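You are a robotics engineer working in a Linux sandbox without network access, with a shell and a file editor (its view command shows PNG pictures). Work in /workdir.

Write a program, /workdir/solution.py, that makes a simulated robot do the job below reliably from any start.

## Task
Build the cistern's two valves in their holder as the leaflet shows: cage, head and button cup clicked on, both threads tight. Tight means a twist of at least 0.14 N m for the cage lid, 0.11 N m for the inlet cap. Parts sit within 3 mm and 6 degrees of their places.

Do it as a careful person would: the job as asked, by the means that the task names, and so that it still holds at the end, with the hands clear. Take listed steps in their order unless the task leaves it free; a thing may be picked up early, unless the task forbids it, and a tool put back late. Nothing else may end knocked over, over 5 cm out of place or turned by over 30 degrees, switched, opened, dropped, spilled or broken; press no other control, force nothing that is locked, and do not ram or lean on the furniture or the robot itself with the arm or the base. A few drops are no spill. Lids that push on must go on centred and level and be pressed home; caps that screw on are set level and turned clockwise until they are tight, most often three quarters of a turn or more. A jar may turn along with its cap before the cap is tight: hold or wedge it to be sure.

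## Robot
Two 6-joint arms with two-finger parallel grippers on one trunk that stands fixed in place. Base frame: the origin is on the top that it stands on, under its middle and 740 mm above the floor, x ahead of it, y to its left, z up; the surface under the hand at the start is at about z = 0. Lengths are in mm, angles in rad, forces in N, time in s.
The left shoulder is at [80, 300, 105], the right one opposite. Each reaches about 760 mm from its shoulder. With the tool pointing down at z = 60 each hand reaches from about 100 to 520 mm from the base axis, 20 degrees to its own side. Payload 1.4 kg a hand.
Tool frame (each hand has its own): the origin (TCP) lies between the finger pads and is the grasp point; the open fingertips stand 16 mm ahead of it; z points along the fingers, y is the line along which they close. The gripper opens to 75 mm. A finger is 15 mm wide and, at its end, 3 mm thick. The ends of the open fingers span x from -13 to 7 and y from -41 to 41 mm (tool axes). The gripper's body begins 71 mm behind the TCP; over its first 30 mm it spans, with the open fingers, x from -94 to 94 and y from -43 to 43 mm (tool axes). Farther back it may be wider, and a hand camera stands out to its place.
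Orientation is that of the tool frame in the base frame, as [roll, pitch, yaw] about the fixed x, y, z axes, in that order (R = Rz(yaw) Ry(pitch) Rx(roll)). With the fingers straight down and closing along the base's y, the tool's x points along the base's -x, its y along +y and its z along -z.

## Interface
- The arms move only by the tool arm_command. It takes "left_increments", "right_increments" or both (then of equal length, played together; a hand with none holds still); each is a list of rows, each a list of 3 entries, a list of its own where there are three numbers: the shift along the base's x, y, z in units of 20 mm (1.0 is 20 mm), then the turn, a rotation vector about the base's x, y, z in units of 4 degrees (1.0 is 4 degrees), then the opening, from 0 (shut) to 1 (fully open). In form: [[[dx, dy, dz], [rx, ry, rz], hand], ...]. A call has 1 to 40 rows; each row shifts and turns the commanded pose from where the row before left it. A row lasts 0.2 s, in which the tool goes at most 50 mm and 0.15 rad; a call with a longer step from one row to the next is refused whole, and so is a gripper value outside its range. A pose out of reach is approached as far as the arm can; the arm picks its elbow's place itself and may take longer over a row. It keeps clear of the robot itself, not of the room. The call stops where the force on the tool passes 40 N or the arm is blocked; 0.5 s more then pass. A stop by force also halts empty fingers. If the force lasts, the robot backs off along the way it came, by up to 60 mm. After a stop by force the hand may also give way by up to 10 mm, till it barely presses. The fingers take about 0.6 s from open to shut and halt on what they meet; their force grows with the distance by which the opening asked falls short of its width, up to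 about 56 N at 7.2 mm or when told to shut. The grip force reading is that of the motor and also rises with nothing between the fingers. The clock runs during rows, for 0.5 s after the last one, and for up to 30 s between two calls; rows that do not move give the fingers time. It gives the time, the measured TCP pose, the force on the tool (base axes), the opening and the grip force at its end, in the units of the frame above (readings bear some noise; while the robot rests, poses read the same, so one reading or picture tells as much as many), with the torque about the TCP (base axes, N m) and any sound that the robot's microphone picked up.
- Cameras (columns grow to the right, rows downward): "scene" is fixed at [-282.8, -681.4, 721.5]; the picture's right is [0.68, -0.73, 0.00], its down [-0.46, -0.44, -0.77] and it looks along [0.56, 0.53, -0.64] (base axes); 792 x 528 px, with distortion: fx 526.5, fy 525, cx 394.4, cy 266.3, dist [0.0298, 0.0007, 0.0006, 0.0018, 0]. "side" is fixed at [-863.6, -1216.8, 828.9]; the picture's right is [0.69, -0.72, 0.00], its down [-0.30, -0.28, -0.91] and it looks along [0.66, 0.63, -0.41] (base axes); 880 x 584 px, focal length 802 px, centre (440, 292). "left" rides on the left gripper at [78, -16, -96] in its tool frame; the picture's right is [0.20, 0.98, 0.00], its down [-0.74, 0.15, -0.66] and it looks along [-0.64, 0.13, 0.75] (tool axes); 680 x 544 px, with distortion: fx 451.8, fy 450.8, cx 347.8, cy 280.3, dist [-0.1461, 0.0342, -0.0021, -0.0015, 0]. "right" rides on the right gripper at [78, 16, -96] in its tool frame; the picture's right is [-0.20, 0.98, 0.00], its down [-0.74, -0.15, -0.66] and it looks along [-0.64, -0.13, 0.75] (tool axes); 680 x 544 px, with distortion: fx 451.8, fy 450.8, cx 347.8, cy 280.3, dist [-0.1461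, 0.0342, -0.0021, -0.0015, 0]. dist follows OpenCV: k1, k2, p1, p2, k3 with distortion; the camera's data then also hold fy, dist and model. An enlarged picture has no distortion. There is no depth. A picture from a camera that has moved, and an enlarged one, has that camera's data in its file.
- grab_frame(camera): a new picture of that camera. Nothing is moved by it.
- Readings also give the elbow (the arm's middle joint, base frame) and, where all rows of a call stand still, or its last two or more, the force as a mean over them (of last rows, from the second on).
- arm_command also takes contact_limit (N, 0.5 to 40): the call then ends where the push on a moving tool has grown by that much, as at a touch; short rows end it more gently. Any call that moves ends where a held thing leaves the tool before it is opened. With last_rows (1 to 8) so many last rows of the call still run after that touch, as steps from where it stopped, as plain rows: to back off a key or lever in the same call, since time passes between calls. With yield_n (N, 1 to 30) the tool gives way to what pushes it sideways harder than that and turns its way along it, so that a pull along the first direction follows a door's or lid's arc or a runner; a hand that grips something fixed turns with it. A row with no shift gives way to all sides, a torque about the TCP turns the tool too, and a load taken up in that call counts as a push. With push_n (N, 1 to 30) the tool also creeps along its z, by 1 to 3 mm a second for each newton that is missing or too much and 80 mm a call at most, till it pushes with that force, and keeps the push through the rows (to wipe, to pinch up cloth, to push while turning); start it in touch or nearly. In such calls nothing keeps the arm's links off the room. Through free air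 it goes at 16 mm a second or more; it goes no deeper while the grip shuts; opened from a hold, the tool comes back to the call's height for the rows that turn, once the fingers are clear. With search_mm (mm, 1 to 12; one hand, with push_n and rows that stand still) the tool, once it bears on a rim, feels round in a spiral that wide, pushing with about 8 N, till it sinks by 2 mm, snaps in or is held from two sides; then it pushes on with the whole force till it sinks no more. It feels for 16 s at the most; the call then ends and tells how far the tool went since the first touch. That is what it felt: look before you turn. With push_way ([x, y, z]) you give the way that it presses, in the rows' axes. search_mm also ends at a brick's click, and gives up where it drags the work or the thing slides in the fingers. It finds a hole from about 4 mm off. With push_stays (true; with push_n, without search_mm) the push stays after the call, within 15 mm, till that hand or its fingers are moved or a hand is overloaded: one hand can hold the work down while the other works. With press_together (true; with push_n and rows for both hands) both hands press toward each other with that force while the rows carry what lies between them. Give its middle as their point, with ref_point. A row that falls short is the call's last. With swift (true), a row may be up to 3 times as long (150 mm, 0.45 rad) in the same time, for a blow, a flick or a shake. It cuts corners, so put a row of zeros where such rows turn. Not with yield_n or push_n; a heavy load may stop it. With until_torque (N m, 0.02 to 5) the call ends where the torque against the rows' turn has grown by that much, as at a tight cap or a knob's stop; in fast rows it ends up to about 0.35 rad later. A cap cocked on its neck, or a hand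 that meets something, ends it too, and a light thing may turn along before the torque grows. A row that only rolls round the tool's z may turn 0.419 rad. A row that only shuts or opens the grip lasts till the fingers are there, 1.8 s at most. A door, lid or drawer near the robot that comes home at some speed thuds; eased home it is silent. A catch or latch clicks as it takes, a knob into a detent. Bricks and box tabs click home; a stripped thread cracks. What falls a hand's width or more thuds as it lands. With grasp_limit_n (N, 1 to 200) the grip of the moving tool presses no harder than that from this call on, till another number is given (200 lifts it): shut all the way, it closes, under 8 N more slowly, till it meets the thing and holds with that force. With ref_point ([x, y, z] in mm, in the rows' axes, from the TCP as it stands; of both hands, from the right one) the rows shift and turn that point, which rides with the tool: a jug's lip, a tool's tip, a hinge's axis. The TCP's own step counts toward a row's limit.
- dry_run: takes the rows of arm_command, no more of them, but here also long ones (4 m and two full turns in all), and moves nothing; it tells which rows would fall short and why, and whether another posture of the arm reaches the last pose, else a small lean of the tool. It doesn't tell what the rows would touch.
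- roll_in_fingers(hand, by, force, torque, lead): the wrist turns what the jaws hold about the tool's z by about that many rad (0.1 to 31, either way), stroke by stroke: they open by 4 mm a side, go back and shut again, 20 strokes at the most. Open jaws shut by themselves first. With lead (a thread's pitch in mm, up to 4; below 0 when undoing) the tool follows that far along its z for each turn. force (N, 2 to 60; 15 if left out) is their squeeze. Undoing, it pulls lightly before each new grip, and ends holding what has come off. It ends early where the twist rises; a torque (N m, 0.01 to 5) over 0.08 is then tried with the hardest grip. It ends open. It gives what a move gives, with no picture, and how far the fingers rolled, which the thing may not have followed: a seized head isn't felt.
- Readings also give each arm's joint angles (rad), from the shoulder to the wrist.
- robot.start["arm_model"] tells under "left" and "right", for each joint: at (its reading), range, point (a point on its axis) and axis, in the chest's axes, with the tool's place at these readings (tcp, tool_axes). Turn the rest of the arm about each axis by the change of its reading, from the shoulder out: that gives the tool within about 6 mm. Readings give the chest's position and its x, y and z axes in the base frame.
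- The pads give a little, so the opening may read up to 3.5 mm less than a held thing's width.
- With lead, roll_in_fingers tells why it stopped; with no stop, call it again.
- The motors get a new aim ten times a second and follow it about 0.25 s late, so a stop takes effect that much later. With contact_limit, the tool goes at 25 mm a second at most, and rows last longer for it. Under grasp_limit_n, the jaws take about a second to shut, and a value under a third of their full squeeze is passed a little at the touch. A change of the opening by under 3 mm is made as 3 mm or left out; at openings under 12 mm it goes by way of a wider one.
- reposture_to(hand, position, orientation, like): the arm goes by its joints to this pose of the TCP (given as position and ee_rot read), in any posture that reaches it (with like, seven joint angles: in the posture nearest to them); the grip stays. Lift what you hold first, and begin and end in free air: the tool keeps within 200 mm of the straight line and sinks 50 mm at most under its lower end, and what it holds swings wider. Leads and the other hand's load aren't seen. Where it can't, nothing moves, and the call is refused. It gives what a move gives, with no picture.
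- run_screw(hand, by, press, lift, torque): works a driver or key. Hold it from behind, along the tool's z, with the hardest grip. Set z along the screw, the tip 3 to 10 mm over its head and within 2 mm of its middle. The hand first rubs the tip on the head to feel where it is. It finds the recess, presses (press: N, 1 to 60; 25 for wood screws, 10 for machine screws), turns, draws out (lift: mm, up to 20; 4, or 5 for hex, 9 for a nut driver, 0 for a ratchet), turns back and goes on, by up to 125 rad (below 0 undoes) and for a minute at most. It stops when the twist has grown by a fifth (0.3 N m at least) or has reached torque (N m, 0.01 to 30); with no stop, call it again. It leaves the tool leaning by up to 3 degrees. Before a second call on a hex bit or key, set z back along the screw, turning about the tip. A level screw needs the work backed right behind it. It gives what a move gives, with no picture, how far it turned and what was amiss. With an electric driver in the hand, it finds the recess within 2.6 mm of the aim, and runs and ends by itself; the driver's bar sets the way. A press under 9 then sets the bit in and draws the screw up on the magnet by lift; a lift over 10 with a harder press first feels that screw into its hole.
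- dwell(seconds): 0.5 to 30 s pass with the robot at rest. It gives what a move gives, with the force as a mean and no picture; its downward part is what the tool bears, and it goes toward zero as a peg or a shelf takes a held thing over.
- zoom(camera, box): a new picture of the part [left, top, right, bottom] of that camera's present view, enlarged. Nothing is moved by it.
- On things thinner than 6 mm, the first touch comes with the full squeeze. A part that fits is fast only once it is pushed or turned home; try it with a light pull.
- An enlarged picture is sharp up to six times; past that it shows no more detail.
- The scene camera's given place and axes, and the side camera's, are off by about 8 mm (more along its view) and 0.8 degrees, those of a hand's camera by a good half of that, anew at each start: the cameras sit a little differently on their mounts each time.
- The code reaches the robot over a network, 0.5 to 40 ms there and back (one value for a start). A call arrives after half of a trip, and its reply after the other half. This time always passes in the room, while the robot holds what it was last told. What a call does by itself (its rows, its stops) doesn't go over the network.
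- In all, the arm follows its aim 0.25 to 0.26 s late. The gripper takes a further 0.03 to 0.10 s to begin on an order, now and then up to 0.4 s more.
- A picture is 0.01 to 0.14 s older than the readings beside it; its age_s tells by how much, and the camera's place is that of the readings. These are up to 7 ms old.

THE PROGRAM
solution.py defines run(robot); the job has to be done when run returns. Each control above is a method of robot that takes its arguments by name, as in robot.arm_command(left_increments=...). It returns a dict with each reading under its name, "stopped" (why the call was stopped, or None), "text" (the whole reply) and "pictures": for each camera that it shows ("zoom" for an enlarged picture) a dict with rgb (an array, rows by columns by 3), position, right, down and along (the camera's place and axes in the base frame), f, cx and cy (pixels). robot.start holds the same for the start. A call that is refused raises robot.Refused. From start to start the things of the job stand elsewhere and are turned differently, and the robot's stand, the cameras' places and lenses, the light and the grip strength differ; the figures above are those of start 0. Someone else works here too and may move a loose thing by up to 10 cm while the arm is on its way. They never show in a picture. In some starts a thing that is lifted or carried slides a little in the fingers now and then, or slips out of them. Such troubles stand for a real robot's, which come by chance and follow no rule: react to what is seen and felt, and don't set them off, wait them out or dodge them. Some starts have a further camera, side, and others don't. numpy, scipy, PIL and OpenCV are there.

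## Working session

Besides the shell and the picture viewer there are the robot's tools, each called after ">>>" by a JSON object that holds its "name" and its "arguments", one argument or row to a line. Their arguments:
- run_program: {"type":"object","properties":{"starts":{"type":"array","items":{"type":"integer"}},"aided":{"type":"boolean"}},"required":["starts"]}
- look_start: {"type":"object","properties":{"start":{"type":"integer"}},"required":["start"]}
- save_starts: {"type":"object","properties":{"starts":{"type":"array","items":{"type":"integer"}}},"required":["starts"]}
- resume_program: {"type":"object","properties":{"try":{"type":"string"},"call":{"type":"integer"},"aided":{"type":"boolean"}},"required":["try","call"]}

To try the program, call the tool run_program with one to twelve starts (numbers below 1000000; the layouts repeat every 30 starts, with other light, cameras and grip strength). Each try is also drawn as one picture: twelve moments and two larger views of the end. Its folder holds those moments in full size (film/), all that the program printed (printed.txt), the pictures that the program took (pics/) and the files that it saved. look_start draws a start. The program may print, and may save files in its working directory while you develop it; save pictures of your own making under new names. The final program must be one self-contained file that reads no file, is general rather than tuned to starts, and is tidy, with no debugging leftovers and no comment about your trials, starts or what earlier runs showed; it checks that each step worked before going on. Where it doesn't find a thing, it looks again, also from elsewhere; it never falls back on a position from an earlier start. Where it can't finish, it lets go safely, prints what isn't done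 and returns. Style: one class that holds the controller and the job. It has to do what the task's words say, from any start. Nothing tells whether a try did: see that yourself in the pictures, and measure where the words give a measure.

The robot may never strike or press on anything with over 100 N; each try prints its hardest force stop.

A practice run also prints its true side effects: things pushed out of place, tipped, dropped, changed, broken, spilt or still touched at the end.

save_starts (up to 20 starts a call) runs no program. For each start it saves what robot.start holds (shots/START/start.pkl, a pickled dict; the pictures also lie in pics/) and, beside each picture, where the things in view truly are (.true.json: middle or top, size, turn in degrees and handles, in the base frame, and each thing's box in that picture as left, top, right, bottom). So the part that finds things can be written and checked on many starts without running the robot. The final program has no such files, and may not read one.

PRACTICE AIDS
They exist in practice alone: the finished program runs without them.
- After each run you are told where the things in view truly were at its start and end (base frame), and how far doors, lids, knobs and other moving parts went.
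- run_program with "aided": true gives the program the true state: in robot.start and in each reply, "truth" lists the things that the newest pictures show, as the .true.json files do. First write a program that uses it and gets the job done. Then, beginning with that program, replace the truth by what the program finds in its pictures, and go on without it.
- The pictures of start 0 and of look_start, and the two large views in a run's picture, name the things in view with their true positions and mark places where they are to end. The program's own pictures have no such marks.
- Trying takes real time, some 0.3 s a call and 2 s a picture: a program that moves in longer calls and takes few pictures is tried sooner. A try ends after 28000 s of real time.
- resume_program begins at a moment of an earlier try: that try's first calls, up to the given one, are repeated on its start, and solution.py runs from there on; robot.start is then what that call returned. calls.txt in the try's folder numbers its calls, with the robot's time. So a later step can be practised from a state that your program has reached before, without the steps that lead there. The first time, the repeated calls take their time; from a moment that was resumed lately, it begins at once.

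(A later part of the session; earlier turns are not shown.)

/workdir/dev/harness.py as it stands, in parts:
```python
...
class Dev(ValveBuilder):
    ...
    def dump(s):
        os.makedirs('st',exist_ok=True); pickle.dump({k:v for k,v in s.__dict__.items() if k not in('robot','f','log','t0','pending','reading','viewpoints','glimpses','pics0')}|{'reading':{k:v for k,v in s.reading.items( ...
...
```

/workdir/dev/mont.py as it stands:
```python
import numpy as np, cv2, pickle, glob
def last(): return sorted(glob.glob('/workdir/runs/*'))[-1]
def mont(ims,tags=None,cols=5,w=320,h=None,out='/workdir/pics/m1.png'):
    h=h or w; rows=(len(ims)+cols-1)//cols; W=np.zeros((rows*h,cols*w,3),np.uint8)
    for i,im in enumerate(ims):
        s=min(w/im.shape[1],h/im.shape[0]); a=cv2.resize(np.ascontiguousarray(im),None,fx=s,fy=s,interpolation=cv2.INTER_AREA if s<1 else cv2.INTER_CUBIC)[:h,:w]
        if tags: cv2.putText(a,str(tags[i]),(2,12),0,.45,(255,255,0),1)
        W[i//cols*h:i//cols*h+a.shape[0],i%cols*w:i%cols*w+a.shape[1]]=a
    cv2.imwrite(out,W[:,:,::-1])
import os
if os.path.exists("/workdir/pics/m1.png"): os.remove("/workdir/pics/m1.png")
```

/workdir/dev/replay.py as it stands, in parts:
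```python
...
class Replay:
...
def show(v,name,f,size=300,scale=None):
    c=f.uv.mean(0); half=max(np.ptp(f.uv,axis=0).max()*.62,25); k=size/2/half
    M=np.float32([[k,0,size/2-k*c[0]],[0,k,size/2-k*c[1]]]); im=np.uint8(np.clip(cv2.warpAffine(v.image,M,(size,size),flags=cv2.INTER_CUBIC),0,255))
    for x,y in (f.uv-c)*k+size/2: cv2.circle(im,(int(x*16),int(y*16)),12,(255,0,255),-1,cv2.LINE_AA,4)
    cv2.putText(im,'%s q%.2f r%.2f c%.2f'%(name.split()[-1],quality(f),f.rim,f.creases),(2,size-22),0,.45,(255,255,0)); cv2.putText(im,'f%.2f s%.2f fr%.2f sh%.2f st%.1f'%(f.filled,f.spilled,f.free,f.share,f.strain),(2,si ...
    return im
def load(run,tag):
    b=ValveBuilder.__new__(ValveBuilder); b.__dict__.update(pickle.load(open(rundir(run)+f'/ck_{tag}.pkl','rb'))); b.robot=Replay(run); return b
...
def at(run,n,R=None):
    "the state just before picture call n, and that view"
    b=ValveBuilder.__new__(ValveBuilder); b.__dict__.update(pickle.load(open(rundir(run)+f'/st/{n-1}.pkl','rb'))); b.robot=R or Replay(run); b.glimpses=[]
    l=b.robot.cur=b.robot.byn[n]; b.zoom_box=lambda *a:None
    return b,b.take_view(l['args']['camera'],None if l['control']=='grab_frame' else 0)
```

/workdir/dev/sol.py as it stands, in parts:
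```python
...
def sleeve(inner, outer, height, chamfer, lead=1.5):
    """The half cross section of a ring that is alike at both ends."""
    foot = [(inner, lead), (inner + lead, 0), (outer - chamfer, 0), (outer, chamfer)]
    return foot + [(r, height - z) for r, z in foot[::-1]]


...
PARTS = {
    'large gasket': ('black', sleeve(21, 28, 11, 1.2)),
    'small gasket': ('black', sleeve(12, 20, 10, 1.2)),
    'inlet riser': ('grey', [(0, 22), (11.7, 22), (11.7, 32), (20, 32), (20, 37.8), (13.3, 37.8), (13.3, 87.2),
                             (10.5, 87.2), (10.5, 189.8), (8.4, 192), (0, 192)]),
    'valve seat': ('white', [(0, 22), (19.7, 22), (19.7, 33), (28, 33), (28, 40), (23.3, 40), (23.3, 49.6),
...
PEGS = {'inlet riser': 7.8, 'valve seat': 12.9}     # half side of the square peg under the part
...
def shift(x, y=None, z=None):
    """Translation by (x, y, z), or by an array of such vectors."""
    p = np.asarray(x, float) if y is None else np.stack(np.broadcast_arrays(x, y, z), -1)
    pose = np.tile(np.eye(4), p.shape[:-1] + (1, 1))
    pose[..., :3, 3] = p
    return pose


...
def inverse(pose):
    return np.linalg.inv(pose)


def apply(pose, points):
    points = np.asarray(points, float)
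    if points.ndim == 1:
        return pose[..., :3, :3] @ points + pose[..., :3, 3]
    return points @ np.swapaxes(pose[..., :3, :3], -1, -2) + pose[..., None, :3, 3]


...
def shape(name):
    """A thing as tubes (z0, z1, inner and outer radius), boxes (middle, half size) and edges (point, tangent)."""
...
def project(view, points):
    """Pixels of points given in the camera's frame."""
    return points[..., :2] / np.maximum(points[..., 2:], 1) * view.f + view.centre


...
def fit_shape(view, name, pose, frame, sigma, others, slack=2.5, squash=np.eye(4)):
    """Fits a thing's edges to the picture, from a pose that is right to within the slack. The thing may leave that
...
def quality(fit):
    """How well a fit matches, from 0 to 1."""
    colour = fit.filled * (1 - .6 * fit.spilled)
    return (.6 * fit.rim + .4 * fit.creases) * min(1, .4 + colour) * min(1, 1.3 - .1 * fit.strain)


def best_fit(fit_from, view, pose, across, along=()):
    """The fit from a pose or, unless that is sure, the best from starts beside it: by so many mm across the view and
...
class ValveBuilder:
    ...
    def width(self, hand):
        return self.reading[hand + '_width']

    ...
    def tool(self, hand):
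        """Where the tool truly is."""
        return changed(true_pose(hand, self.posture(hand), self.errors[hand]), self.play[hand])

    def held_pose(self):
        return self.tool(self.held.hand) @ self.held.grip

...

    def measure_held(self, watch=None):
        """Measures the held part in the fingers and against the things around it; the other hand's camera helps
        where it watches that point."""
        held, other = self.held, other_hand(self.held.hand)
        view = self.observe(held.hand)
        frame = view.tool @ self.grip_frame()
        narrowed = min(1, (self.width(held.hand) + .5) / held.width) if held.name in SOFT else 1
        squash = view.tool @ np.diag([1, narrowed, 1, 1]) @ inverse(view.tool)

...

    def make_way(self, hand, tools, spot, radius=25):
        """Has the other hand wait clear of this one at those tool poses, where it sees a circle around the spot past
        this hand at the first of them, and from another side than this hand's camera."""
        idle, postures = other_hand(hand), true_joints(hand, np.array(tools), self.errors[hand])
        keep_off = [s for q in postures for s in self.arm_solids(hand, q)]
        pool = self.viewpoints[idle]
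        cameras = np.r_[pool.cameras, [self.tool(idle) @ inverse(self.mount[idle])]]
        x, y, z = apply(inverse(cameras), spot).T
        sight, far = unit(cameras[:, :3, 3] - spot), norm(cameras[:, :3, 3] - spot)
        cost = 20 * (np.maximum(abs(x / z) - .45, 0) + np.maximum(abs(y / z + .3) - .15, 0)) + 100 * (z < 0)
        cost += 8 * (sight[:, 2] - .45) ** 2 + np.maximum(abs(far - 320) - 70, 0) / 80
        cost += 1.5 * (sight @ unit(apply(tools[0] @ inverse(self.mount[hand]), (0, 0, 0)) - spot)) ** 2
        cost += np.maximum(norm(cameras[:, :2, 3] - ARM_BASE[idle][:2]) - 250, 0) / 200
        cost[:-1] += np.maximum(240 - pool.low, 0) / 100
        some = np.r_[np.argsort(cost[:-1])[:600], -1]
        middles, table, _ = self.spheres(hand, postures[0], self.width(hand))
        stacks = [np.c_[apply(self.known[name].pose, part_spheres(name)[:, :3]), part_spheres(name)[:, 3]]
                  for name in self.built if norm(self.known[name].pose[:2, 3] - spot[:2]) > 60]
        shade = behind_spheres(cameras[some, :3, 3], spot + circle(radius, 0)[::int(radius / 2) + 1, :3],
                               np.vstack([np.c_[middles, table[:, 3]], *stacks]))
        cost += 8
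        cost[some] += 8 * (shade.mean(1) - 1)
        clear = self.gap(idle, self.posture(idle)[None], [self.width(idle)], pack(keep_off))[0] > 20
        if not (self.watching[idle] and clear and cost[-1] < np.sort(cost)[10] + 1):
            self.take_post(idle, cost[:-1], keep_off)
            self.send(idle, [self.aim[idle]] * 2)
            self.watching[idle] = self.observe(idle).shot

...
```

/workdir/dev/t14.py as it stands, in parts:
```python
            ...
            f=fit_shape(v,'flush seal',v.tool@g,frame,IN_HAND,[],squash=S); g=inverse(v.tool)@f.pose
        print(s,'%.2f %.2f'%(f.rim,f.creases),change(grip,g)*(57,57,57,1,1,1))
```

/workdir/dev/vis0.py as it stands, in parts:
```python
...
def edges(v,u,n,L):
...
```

>>> {"name": "run_program", "arguments": {
  "starts": [0,1],
  "aided": true
}}

```text
start 0: the program ran to its end; ended at 656 s after 430 calls; force stops 0; side effects: none; picture: runs/020_start0/film.png
truly, at the start (base frame, mm): large gasket middle [198.0, -135.0, 6.0], turned -62.0 degrees; valve seat middle [247.0, 14.0, 77.0], turned 14.0 degrees; flush seal middle [334.0, 36.0, 8.0], turned -93.0 degrees; lift tube middle [415.0, 126.0, 43.0], turned 67.0 degrees; flush float middle [440.0, 231.0, 18.0], turned -125.0 degrees; full flush ring middle [247.0, 126.0, 11.0], turned -36.0 degrees; half flush stud middle [319.0, 87.0, 16.0], turned 14.0 degrees; inlet riser middle [446.0, -315.0, 16.0], turned 94.0 degrees; inlet float middle [281.0, -268.0, 24.0], turned -86.0 degrees; inlet diaphragm middle [326.0, -367.0, 14.0], turned 156.0 degrees; valve cage middle [550.0, 87.0, 60.0], turned -113.0 degrees; cage lid middle [147.0, 3.0, 14.0], turned -155.0 degrees; button cup middle [182.0, 286.0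, 14.0], turned 56.0 degrees; inlet head middle [468.0, -180.0, 19.0], turned 122.0 degrees; inlet cap middle [181.0, -568.0, 15.0], turned 107.0 degrees; riser holder middle [420.0, -385.0, 13.0], turned -90.0 degrees
truly, at the end (base frame, mm): large gasket middle [198.0, -135.0, 6.0], turned -62.0 degrees; valve seat middle [247.0, 14.0, 77.0], turned 14.0 degrees; flush seal middle [332.0, 37.0, 8.0], turned -109.0 degrees; lift tube middle [416.0, 125.0, 43.0], turned 52.0 degrees; flush float middle [442.0, 230.0, 18.0], turned -125.0 degrees; full flush ring middle [247.0, 126.0, 11.0], turned -36.0 degrees; half flush stud middle [318.0, 88.0, 16.0], turned -1.0 degrees; small gasket middle [467.0, -45.0, 5.0], turned 133.0 degrees; inlet riser middle [446.0, -315.0, 16.0], turned 94.0 degrees; height ring middle [277.0, -131.0, 7.0], turned -13.0 degrees; inlet float middle [281.0, -267.0, 24.0], turned -162.0 degrees; inlet diaphragm middle [318.0, -361.0, 14.0], turned 82.0 degrees; valve cage middle [550.0, 85.0, 60.0], turned -83.0 degrees; cage lid middle [148.0, 2.0, 14.0], turned 175.0 degrees; button cup middle [182.0, 286.0, 14.0], turned 56.0 degrees; inlet head middle [468.0, -180.0, 19.0], turned 125.0 degrees

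start 1: the program ran to its end; ended at 727 s after 467 calls; force stops 0; side effects: none; picture: runs/020_start1/film.png
truly, at the start (base frame, mm): large gasket middle [439.0, -8.0, 6.0], turned -25.0 degrees; valve seat middle [575.0, -87.0, 77.0], turned 14.0 degrees; flush seal middle [185.0, -280.0, 8.0], turned 12.0 degrees; lift tube middle [160.0, 65.0, 43.0], turned 37.0 degrees; flush float middle [233.0, -199.0, 18.0], turned 161.0 degrees; full flush ring middle [486.0, -188.0, 11.0], turned -62.0 degrees; half flush stud middle [74.0, -108.0, 16.0], turned 153.0 degrees; small gasket middle [216.0, -353.0, 5.0], turned 52.0 degrees; inlet riser middle [475.0, -504.0, 16.0], turned -174.0 degrees; height ring middle [242.0, -640.0, 7.0], turned -179.0 degrees; inlet float middle [286.0, -279.0, 24.0], turned 101.0 degrees; inlet diaphragm middle [467.0, -756.0, 14.0], turned 159.0 degrees; valve cage middle [204.0, -94.0, 28.0], turned 176.0 degrees; cage lid middle [431.0, 186.0, 14.0], turned 175.0 degrees; button cup middle [327.0, -44.0, 14.0], turned -118.0 degrees; inlet head middle [331.0, -564.0, 19.0], turned -142.0 degrees
truly, at the end (base frame, mm): large gasket middle [439.0, -8.0, 6.0], turned -25.0 degrees; valve seat middle [575.0, -87.0, 77.0], turned 14.0 degrees; flush seal middle [183.0, -280.0, 8.0], turned 10.0 degrees; lift tube middle [160.0, 66.0, 43.0], turned 15.0 degrees; flush float middle [234.0, -197.0, 18.0], turned 131.0 degrees; full flush ring middle [488.0, -188.0, 11.0], turned -71.0 degrees; half flush stud middle [74.0, -108.0, 16.0], turned 153.0 degrees; small gasket middle [216.0, -353.0, 5.0], turned 52.0 degrees; inlet riser middle [475.0, -504.0, 16.0], turned -174.0 degrees; height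 ring middle [240.0, -639.0, 7.0], turned -178.0 degrees; inlet float middle [285.0, -278.0, 24.0], turned 130.0 degrees; inlet diaphragm middle [461.0, -746.0, 14.0], turned 160.0 degrees; valve cage middle [205.0, -91.0, 28.0], turned -95.0 degrees; cage lid middle [431.0, 187.0, 14.0], turned 134.0 degrees; button cup middle [328.0, -44.0, 14.0], turned -134.0 degrees; inlet head middle [330.0, -563.0, 19.0], turned -172.0 degrees
```

```bash
cd /workdir; for s in 0 1; do cut -c1-120 runs/020_start$s/out.txt | grep -v known| sed 's/ off .*//' | awk '/plan/{printf "\n%s", $0; next} /gripped|SETBACK|TEXT|forget|SB/{printf " | %s", $0; next} /held/{printf " [%s %s %s %s]", $1,$4,($5=="lz"||$5=="rz")?$6:"", $NF}' ; echo; done | cut -c1-420
```

```text
42 plan height ring cost 0.5 right h8 t0 open 58 rest None | 51 gripped 31.80 33.60 16.10 [53 0.90  0.4] [59 0.84 0.90 0.1] [62 0.87 0.86 0.7] [65 0.86 0.74 0.2] [70 0.85  0.2]
75 plan flush seal cost 0.6 left h11 t15 open 43 rest None | 84 gripped 16.20 18.60 6.40 [86 0.85  0.6] [92 0.84 0.78 0.6] [95 0.79 0.79 0.4] [98 0.78 0.81 0.7] [101 0.85 0.90 0.6] | 104 forget small gasket [106 0.85  0.1]
112 plan lift tube cost 0.1 left h38 t25 open 46 rest None | 121 gripped 21.00 21.80 21.40 [123 0.83  0.6] [129 0.86 0.61 0.2] [132 0.82 0.73 0.2] [135 0.63 0.80 0.2] [138 0.86 0.80 0.2] [143 0.87  0.2]
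148 plan inlet float cost 0.2 right h21 t15 open 75 rest None | 158 gripped 53.00 54.00 16.10 [160 0.88  0.5] [166 0.90 0.85 0.4] [169 0.87 0.85 0.3] [172 0.90 0.82 0.2] [175 0.90 0.83 0.4] [180 0.90  0.0]
186 plan flush float cost 0.1 left h13 t25 open 67 rest None | 195 gripped 42.20 43.00 16.00 [197 0.96  0.3] [203 0.95 0.90 0.6] [206 0.96 0.88 0.4] [209 0.90 0.84 0.4] [212 0.91 0.92 0.5] [214 0.96  0.2]
219 plan inlet head cost 0.1 right h33 t25 open 60 rest None | 230 gripped 39.80 36.00 44.50 | 232 forget inlet head | 232 SETBACK inlet head the fingers missed it
232 plan valve cage cost 0.3 left h68 t35 open 75 rest None | 242 gripped 55.00 56.00 43.20 [244 0.73  0.7] [250 0.71 0.85 0.1] [253 0.74 0.77 0.1] [256 0.35 0.88 1.1] [259 0.34 0.67 1.2] [264 0.31  0.0] | 273 forget valve cage
273 plan inlet diaphragm cost 0.2 right h21 t15 open 36 rest None | 283 gripped 9.50 11.80 11.20 [285 0.68  13.2] [291 0.67 0.17 0.2] [294 0.63 0.24 0.3] [297 0.65 0.21 0.1] [300 0.66 0.20 0.1] | 303 forget full flush ring [305 0.64  2.1]
310 plan inlet cap cost 0.5 right h8 t0 open 69 rest None | 320 gripped 44.50 44.80 16.90 [322 0.74  0.0] [328 0.72 0.36 0.2] [331 0.71 0.35 0.3] [335 0.64 0.30 0.2] [338 0.81 0.31 0.1] [344 0.79  0.1]
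349 plan cage lid cost 0.6 right h8 t0 open 75 rest None | 352 forget large gasket | 352 forget valve seat | 352 forget lift tube | 358 gripped 55.00 56.20 16.40 [360 0.82  0.5] [366 0.79 0.73 0.1] [369 0.78 0.74 0.5] [372 0.80 0.76 0.2] [377 0.83  0.1]
383 plan button cup cost 0.3 right h19 t45 open 73 rest None | 386 SETBACK button cup the place to go to is taken
386 plan full flush ring cost 0.1 left h19 t15 open 66 rest None | 391 forget full flush ring | 391 SETBACK full flush ring it is no longer where it was
391 plan half flush stud cost 0.1 left h28 t15 open 41 rest None | 401 gripped 17.00 17.40 11.50 | 403 forget lift tube [403 0.74  0.3] [409 0.86 0.65 0.2] | 411 forget valve seat [412 0.74 0.76 0.1] [415 0.73 0.52 0.3] [418 0.74 0.75 0.3] [423 0.80  0.3]

34 plan height ring cost 0.5 right h8 t15 open 58 rest None | 43 gripped 32.80 33.60 18.80 [45 0.87  1.5] [51 0.88 0.87 0.1] [54 0.87 0.86 0.1] [57 0.90 0.50 0.4] [60 0.89 0.91 0.2] [65 0.87  0.0]
70 plan flush seal cost 1.0 right h11 t0 open 43 rest None | 80 gripped 17.20 18.60 5.80 [82 0.86  0.8] [88 0.86 0.72 0.3] [91 0.89 0.84 0.2] [94 0.82 0.83 0.1] [99 0.87  0.1]
104 plan lift tube cost 0.1 right h38 t25 open 46 rest None | 115 gripped 21.20 21.80 23.30 [117 0.71  0.3] [123 0.83 0.63 1.0] [126 0.80 0.72 0.2] [129 0.79 0.78 0.4] [132 0.53 0.71 0.4] [137 0.81  0.1]
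142 plan inlet float cost 0.2 right h21 t15 open 75 rest None | 152 gripped 53.10 54.00 18.90 [154 0.89  0.4] [160 0.90 0.84 0.1] [163 0.88 0.83 0.1] [166 0.89 0.79 0.3] [169 0.90 0.80 0.1] [174 0.89  0.3]
179 plan flush float cost 0.3 right h13 t15 open 67 rest None | 186 gripped 42.20 43.00 19.20 [188 0.93  1.6] [194 0.94 0.86 0.5] [197 0.93 0.88 0.3] [200 0.93 0.67 0.2] [205 0.92  0.1]
210 plan inlet head cost 0.1 right h33 t25 open 60 rest None | 220 gripped 34.90 36.00 49.70 [222 0.85  1.1] [228 0.82 0.81 0.1] [231 0.81 0.78 0.3] [234 0.81 0.74 0.1] [237 0.56 0.82 0.3] [239 0.86  0.1]
244 plan valve cage cost 0.9 right h70 t65 open 75 rest None | 253 gripped 55.20 56.00 49.60 [255 0.82  1.8] [262 0.82 0.81 0.4] [265 0.53 0.73 0.4] [268 0.54 0.86 0.5] [271 0.44 0.68 0.3] [276 0.75  3.4]
282 plan inlet diaphragm cost 0.2 right h21 t45 open 36 rest None | 294 gripped 10.10 11.80 10.00 [296 0.61  11.0] [302 0.63 0.18 1.2] [305 0.60 0.30 0.5] [308 0.62 0.43 0.8] [311 0.61 0.29 0.7] [313 0.61  0.2]
320 plan inlet cap cost 0.7 right h8 t0 open 69 rest None | 330 gripped 44.10 44.80 16.50 [332 0.75  0.7] [338 0.64 0.87 0.4] [341 0.63 0.88 0.5] [344 0.62 0.65 0.2] [349 0.75  0.4]
354 plan cage lid cost 0.6 left h8 t15 open 75 rest None | 363 gripped 55.40 56.20 17.40 [365 0.83  0.3] [371 0.79 0.69 1.9] [374 0.76 0.72 0.0] [377 0.82 0.72 0.4] [380 0.82 0.80 0.2] [385 0.85  0.2]
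391 plan button cup cost 0.1 right h19 t15 open 73 rest None | 402 gripped 48.90 49.40 50.30 [404 0.75  0.6] [410 0.55 0.65 0.1] [413 0.61 0.61 0.3] [416 0.58 0.85 0.2] [419 0.64 0.81 0.3] [424 0.73  0.2]
430 plan full flush ring cost 0.1 right h19 t25 open 66 rest None | 439 gripped 40.50 41.80 19.50 [441 0.81  0.7] [447 0.85 0.85 0.2] [450 0.85 0.81 0.4] [453 0.87 0.81 0.5] [457 0.69 0.87 0.1] [459 0.80  4.5]
464 plan half flush stud cost 0.1 left h28 t25 open 41 rest None | 467 SETBACK half flush stud the place to go to is taken
```

```bash
cd /workdir/dev; export OMP_NUM_THREADS=1; cat > hv.py <<'EOF'
# hv.py cols size RUN:n ... crops around the held part (n = picture call); suffix f draws the fit
from replay import *
Rs={}; ims=[]; S=int(sys.argv[2])
for a in sys.argv[3:]:
    run,ns=a.split(':'); R=Rs.setdefault(run,Replay(run))
    for n in ns.split(','):
        b,v=at(run,int(n.rstrip('f')),R); name=b.held.name; pose=b.held_pose()
        uv=project(v,apply(inverse(v.pose)@pose,shape(name).edges[:,:3]))
        if n[-1]=='f':
            f=best_fit(lambda p:fit_shape(v,name,p,shift(p[:3,3]),(.05,.05,.08,3,3,3),[],4),v,pose,(3.5,)); ims.append(show(v,name,f,S)); continue
        c=(uv.max(0)+uv.min(0))/2; k=S/np.ptp(uv,axis=0).max()/1.25
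        im=cv2.warpAffine(v.image,np.float32([[k,0,S/2-k*c[0]],[0,k,S/2-k*c[1]]]),(S,S),flags=cv2.INTER_CUBIC); ims.append(np.uint8(255*np.clip(im/255,0,1)**.75))
mont(ims,[n for a in sys.argv[3:] for n in a.split(':')[1].split(',')],int(sys.argv[1]),S)
EOF
python hv.py 5 330 019_start0:67,100,103 020_start0:59,92,129,166,203,250,253,291,366,409 020_start1:228,231,302,338,371,410,447
```

```text
(no output)
```

View /workdir/pics/m1.png

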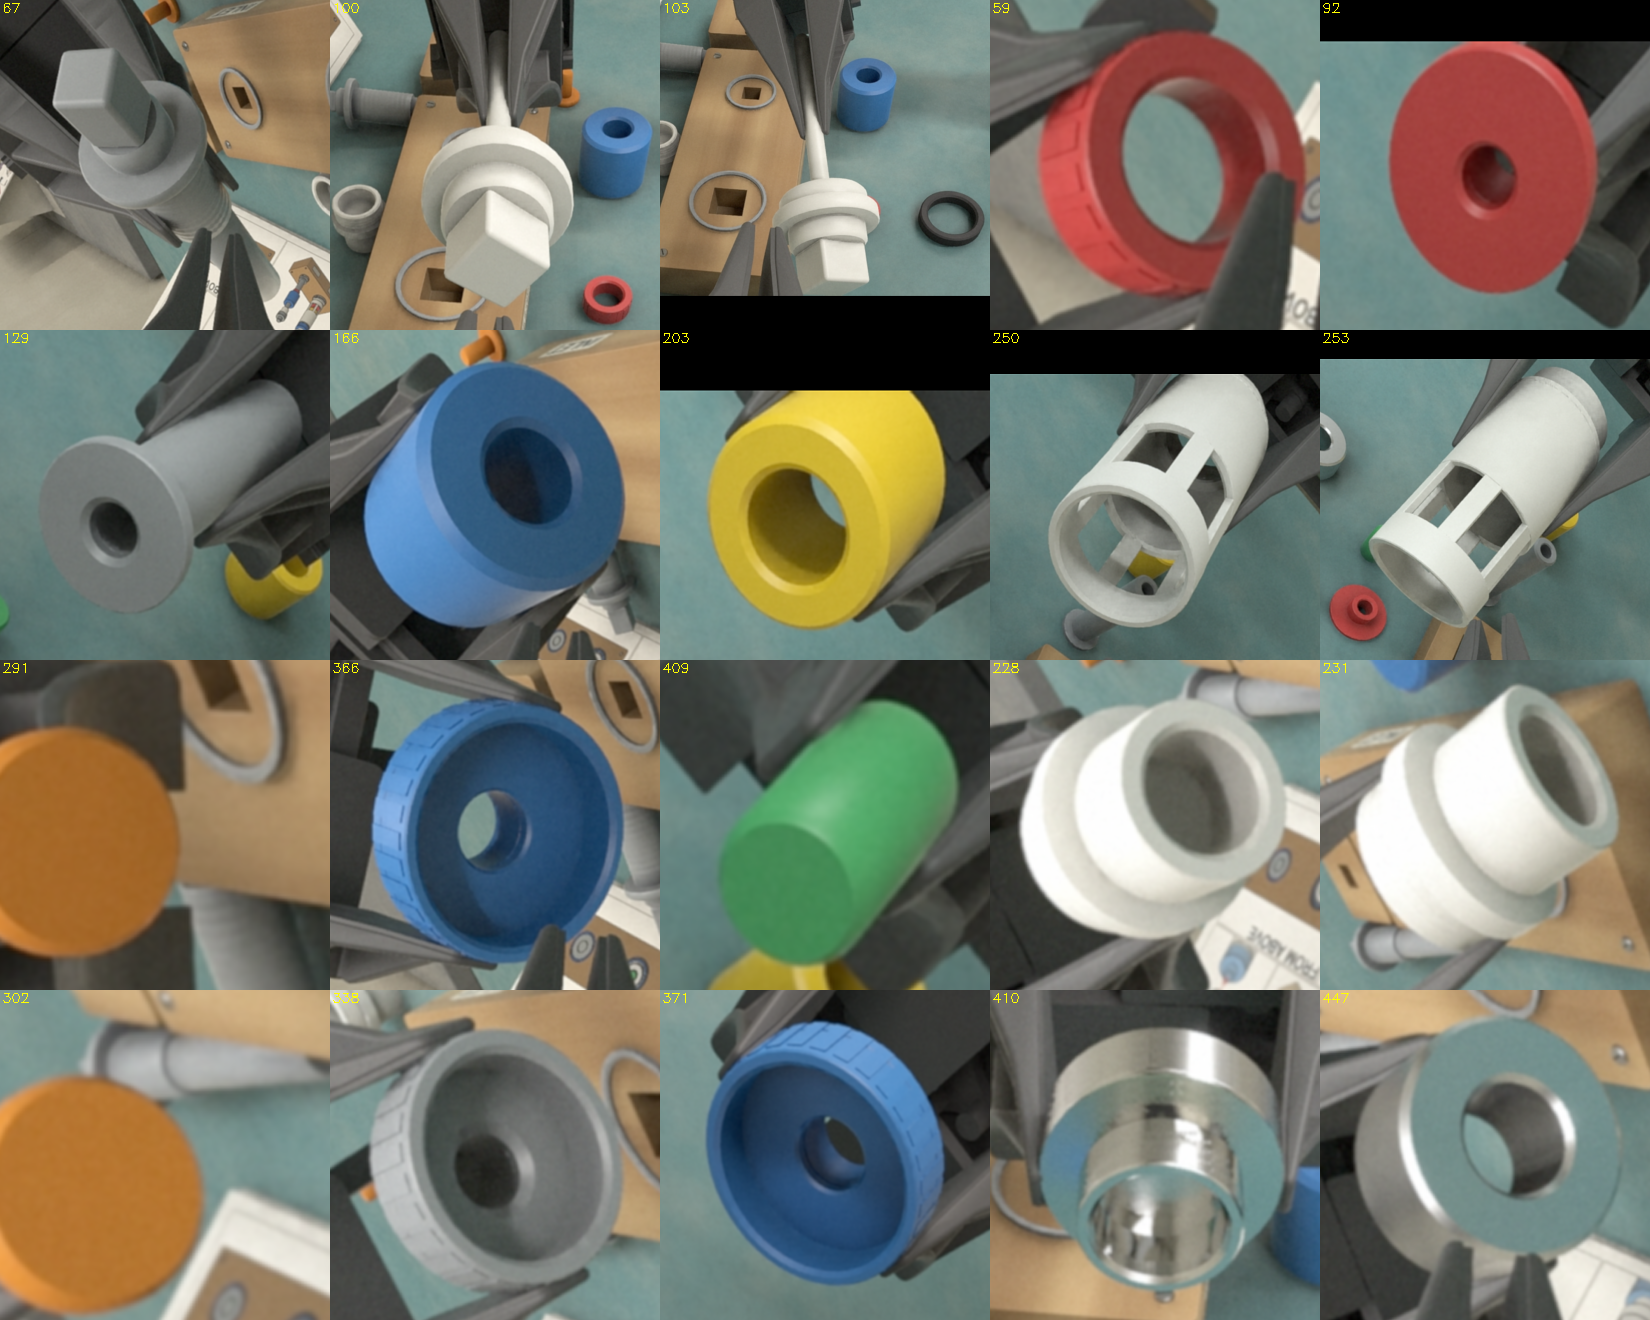

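```bash
cd /workdir/dev; export OMP_NUM_THREADS=1; cat > prof2.py <<'EOF'
from replay import *
M={
'inlet riser':(lambda n,a,b,c,d,r,t,p:[(0,22),(n,22),(n,a),(20,a),(20,b),(c,b),(c,d),(r,d),(r,192-t),(r-t,192),(0,192)],[11.7,32,38,13.2,87.2,10.5,2,7.8]),
'valve seat':(lambda n,a,b,c,d,e,r,t,p:[(0,22),(n,22),(n,a),(28,a),(28,b),(c,b),(c,d-e),(c-e,d),(r,d),(r,153-t),(r-t,153),(0,153)],[19.7,33,40,23.3,51,1.4,5.1,1.8,12.9]),
'height ring':(lambda r,R,c,l:sleeve(r,R,14,c,l),[11,16.9,.4,1.1]),
'flush seal':(lambda r,l,a,b,m,s:[(r,l),(r+l,0),(21,0),(21,a),(b,a),(b,16),(r+m,16),(r,16-m)],[5.4,1.3,3.8,9.3,.8,.7]),
'lift tube':(lambda r,l,a,b,c,m:[(r,l),(r+l,0),(17,0),(17,a),(b,a),(b,86-c),(b-c,86),(r+m,86),(r,86-m)],[5.4,1.4,3.6,10.9,1.3,.8]),
'inlet float':(lambda r,c,l:sleeve(r,27,48,c,l),[11.3,2.4,1.6]),
'flush float':(lambda r,c,l:sleeve(r,21.5,36,c,l),[11.6,1.5,1.5]),
'inlet head':(lambda r,l,d,a,b,c,e,f,g,h:[(0,d),(r,d),(r,l),(r+l,0),(a,0),(a,b),(21,b),(21,c),(e,c),(e,38-f),(e-f,38),(g,38),(g,h),(0,h)],[11,1.5,19.5,16,20,26,18,.9,14.8,24]),
'valve cage':(lambda r,l,a,b,c,d:[(r,l),(r+l,0),(28,0),(28,a),(b,a),(b,120-d),(b-d,120),(c,120),(c,a-2),(r,a-2)],[24,1.2,106,23.8,21,.6]),
'inlet diaphragm':(lambda R,a,b,c,H,s:[(0,0),(R,0),(R,a),(b,a),(b,H-c),(b-c,H),(0,H)],[13.4,4.2,6,1.1,26.7,.7]),
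'inlet cap':(lambda r,l,d,h,a,b,c:[(0,27),(h,27),(h,d),(r,d),(r,l),(r+l,0),(22.5,0),(22.5,a),(b,a),(b,30-c),(b-c,30),(0,30)],[18.5,1.2,12.3,7,15.4,11.2,1.4]),
'cage lid':(lambda r,l,d,h,a,b,c:[(h,d),(r,d),(r,l),(r+l,0),(28,0),(28,a),(b,a),(b,28-c),(b-c,28),(h,28)],[24.3,1.2,13,8.9,15.7,12.9,1.2]),
'button cup':(lambda r,l,d,a,b,R,c,e,f:[(0,d),(r,d),(r,l),(r+l,0),(a,0),(a,b),(R,b),(R,27),(c+e,27),(c,27-e),(c,f),(0,f)],[13.3,1.4,12.5,17,13.5,24.9,21.6,1.3,15.1]),
'full flush ring':(lambda r,c,l:sleeve(r,21,22,c,l),[9.4,1.2,1.4]),
'half flush stud':(lambda R,c,d,H:[(0,0),(R-d,0),(R,d),(R,H-c),(R-c,H),(0,H)],[8.9,1.2,.5,31]),
}
EXTRA=('inlet riser','valve seat','flush seal','inlet diaphragm')
def setp(name,x):
    PARTS[name]=(PARTS[name][0],M[name][0](*x)); shape.cache_clear()
    if name in PEGS: PEGS[name]=x[-1]
def gather(name):
    data=[]
    for run in ('019_start0','019_start1','020_start0','020_start1'):
        R=Rs.setdefault(run,Replay(run)); idx=IDX.setdefault(run,{}); 
        if not idx:
            for l in R.shots:
                st=pickle.load(open(R.dir+'/st/%d.pkl'%(l['n']-1),'rb')); idx[l['n']]=(st['held'] and st['held'].name,l['where'])
        ns=[n for n,(h,w) in idx.items() if h==name and 'measure_held' in w]
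        for n in [n for i,n in enumerate(ns) if R.byn[n]['control']=='zoom' or i in(0,3)]:
            b,v=at(run,n,R); h=b.held
            if name=='inlet diaphragm': h.grip=at(run,ns[0],R)[0].held.grip
            T=b.tool(h.hand); w=b.width(h.hand); pose=T@h.grip
            data.append(SimpleNamespace(v=v,pose=pose,T=T,w=w,W=h.width,n=n,run=run))
        if ns:
            for n in [n for n,(h,w) in idx.items() if n<ns[0] and 'pick' in w and 'make_way' not in w][-2:]:
                b,v=at(run,n,R); data.append(SimpleNamespace(v=v,pose=b.known[name].pose,T=None,n=n,run=run))
    return data
def fit(name,d,x,pose=None):
    sq=np.eye(4)
    if d.T is not None and name in('flush seal','inlet diaphragm'): sq=d.T@np.diag([1,min(1,(d.w+x[-1])/d.W),1,1])@inverse(d.T)
    p=d.pose if pose is None else pose
    return fit_shape(d.v,name,p,shift(p[:3,3]),(.04,.04,.05,2,2,2),[],1,sq)
Rs={};IDX={}
for name in list(M)[int(sys.argv[1])::int(sys.argv[2])]:
    x=np.array(M[name][1],float); setp(name,x); data=gather(name)
    for d in data:
        f=best_fit(lambda p:fit(name,d,x,p),d.v,d.pose,(2,4)); d.q=quality(f) if f else 0
        if f: d.pose=f.pose
    data=[d for d in data if d.q>.45]
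    def score(x): setp(name,x); fs=[fit(name,d,x) for d in data]; return -np.mean([.6*f.rim+.4*f.creases if f else 0 for f in fs]),fs
    s0=score(x)[0]
    for step in (.8,.4,.2,.1):
        s,fs=score(x)
        for d,f in zip(data,fs): d.pose=f.pose if f else d.pose
        s,fs=score(x)
        for i in range(len(x)):
            for sg in (1,-1):
                moved=False
                while True:
                    y=x.copy(); y[i]+=sg*step
                    if y[i]<.3: break
                    t,_=score(y)
                    if t<s-.001: x,s,moved=y,t,True
                    else: break
                if moved: break
    s,fs=score(x); print(name,len(data),'%.2f %.2f'%(s0,s),x.round(1).tolist(),[int(quality(f)*100) for f in fs if f],flush=True)
    pickle.dump([show(d.v,name,f,400) for d,f in zip(data,fs) if f],open('/tmp/prof_%s.pkl'%name.replace(' ','_'),'wb'))
EOF
(timeout 570 python prof2.py 0 2 > /tmp/a.txt 2>&1 &  timeout 570 python prof2.py 1 2 > /tmp/b.txt 2>&1; wait); cat /tmp/a.txt /tmp/b.txt
```

```text
inlet riser 16 -0.74 -0.76 [11.7, 32.8, 37.9, 13.2, 87.8, 10.6, 2.0, 7.7] [86, 72, 73, 73, 74, 74, 75, 72, 76, 66, 76, 85, 67, 67, 77, 74]
height ring 15 -0.82 -0.84 [10.9, 16.9, 0.3, 1.3] [88, 84, 84, 86, 82, 86, 85, 87, 84, 84, 85, 69, 88, 82, 84]
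lift tube 16 -0.78 -0.79 [5.4, 1.4, 3.6, 11.1, 1.3, 0.8] [86, 72, 85, 82, 79, 79, 82, 81, 67, 75, 83, 80, 81, 70, 78, 79]
flush float 15 -0.90 -0.90 [11.6, 1.5, 1.5] [96, 89, 96, 87, 84, 91, 93, 97, 92, 85, 92, 88, 67, 92, 91]
valve cage 16 -0.77 -0.81 [24.2, 1.4, 106.0, 24.0, 19.8, 1.1] [77, 83, 72, 79, 88, 71, 77, 74, 83, 78, 55, 77, 89, 80, 85, 88]
inlet cap 11 -0.75 -0.77 [18.5, 1.2, 13.1, 7.0, 15.0, 11.0, 1.4] [81, 73, 73, 77, 80, 74, 61, 77, 83, 73, 74]
button cup 8 -0.75 -0.77 [13.5, 1.2, 13.3, 16.8, 13.9, 25.1, 21.6, 1.2, 15.1] [70, 73, 56, 74, 85, 81, 75, 82]
half flush stud 8 -0.66 -0.75 [8.9, 1.2, 1.5, 30.8] [77, 78, 77, 75, 71, 79, 71, 69]
valve seat 16 -0.71 -0.74 [20.3, 33.4, 40.4, 23.4, 50.8, 1.4, 5.1, 2.2, 12.9] [86, 56, 79, 62, 76, 78, 84, 87, 83, 65, 73, 58, 70, 70, 77, 80]
flush seal 15 -0.83 -0.85 [5.6, 1.1, 3.8, 9.3, 0.8, 0.5] [86, 84, 82, 88, 83, 92, 82, 83, 89, 83, 92, 87, 81, 74, 82]
inlet float 16 -0.87 -0.91 [11.3, 2.5, 1.8] [93, 91, 93, 89, 84, 88, 93, 93, 94, 89, 93, 87, 82, 85, 91, 96]
inlet head 8 -0.81 -0.84 [11.0, 1.3, 17.9, 16.0, 19.8, 25.9, 18.0, 1.1, 14.8, 25.2] [86, 82, 82, 82, 76, 85, 85, 90]
inlet diaphragm 15 -0.72 -0.73 [13.3, 3.9, 6.0, 1.1, 26.3, 0.7] [81, 77, 49, 70, 65, 71, 78, 68, 70, 62, 72, 64, 77, 77, 68]
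cage lid 15 -0.78 -0.80 [24.5, 1.0, 12.6, 9.0, 15.5, 12.9, 1.2] [82, 78, 81, 81, 73, 83, 81, 84, 72, 81, 80, 64, 84, 79, 83]
full flush ring 8 -0.83 -0.85 [9.4, 1.3, 1.3] [85, 86, 89, 82, 83, 89, 81, 75]
```

```bash
cd /workdir/dev; export OMP_NUM_THREADS=1; python - <<'EOF'
from replay import *
ims=[]
for name,ks in (('inlet riser',(1,2,4)),('valve seat',(1,3,4)),('inlet head',(1,2,5)),('inlet diaphragm',(0,2,4)),('button cup',(2,4,5)),('inlet cap',(2,5)),('half flush stud',(2,4)),('valve cage',(4,))):
    a=pickle.load(open('/tmp/prof_%s.pkl'%name.replace(' ','_'),'rb')); ims+=[a[k] for k in ks]
mont(ims,['']*len(ims),5,400)
EOF
```

```text
(no output)
```

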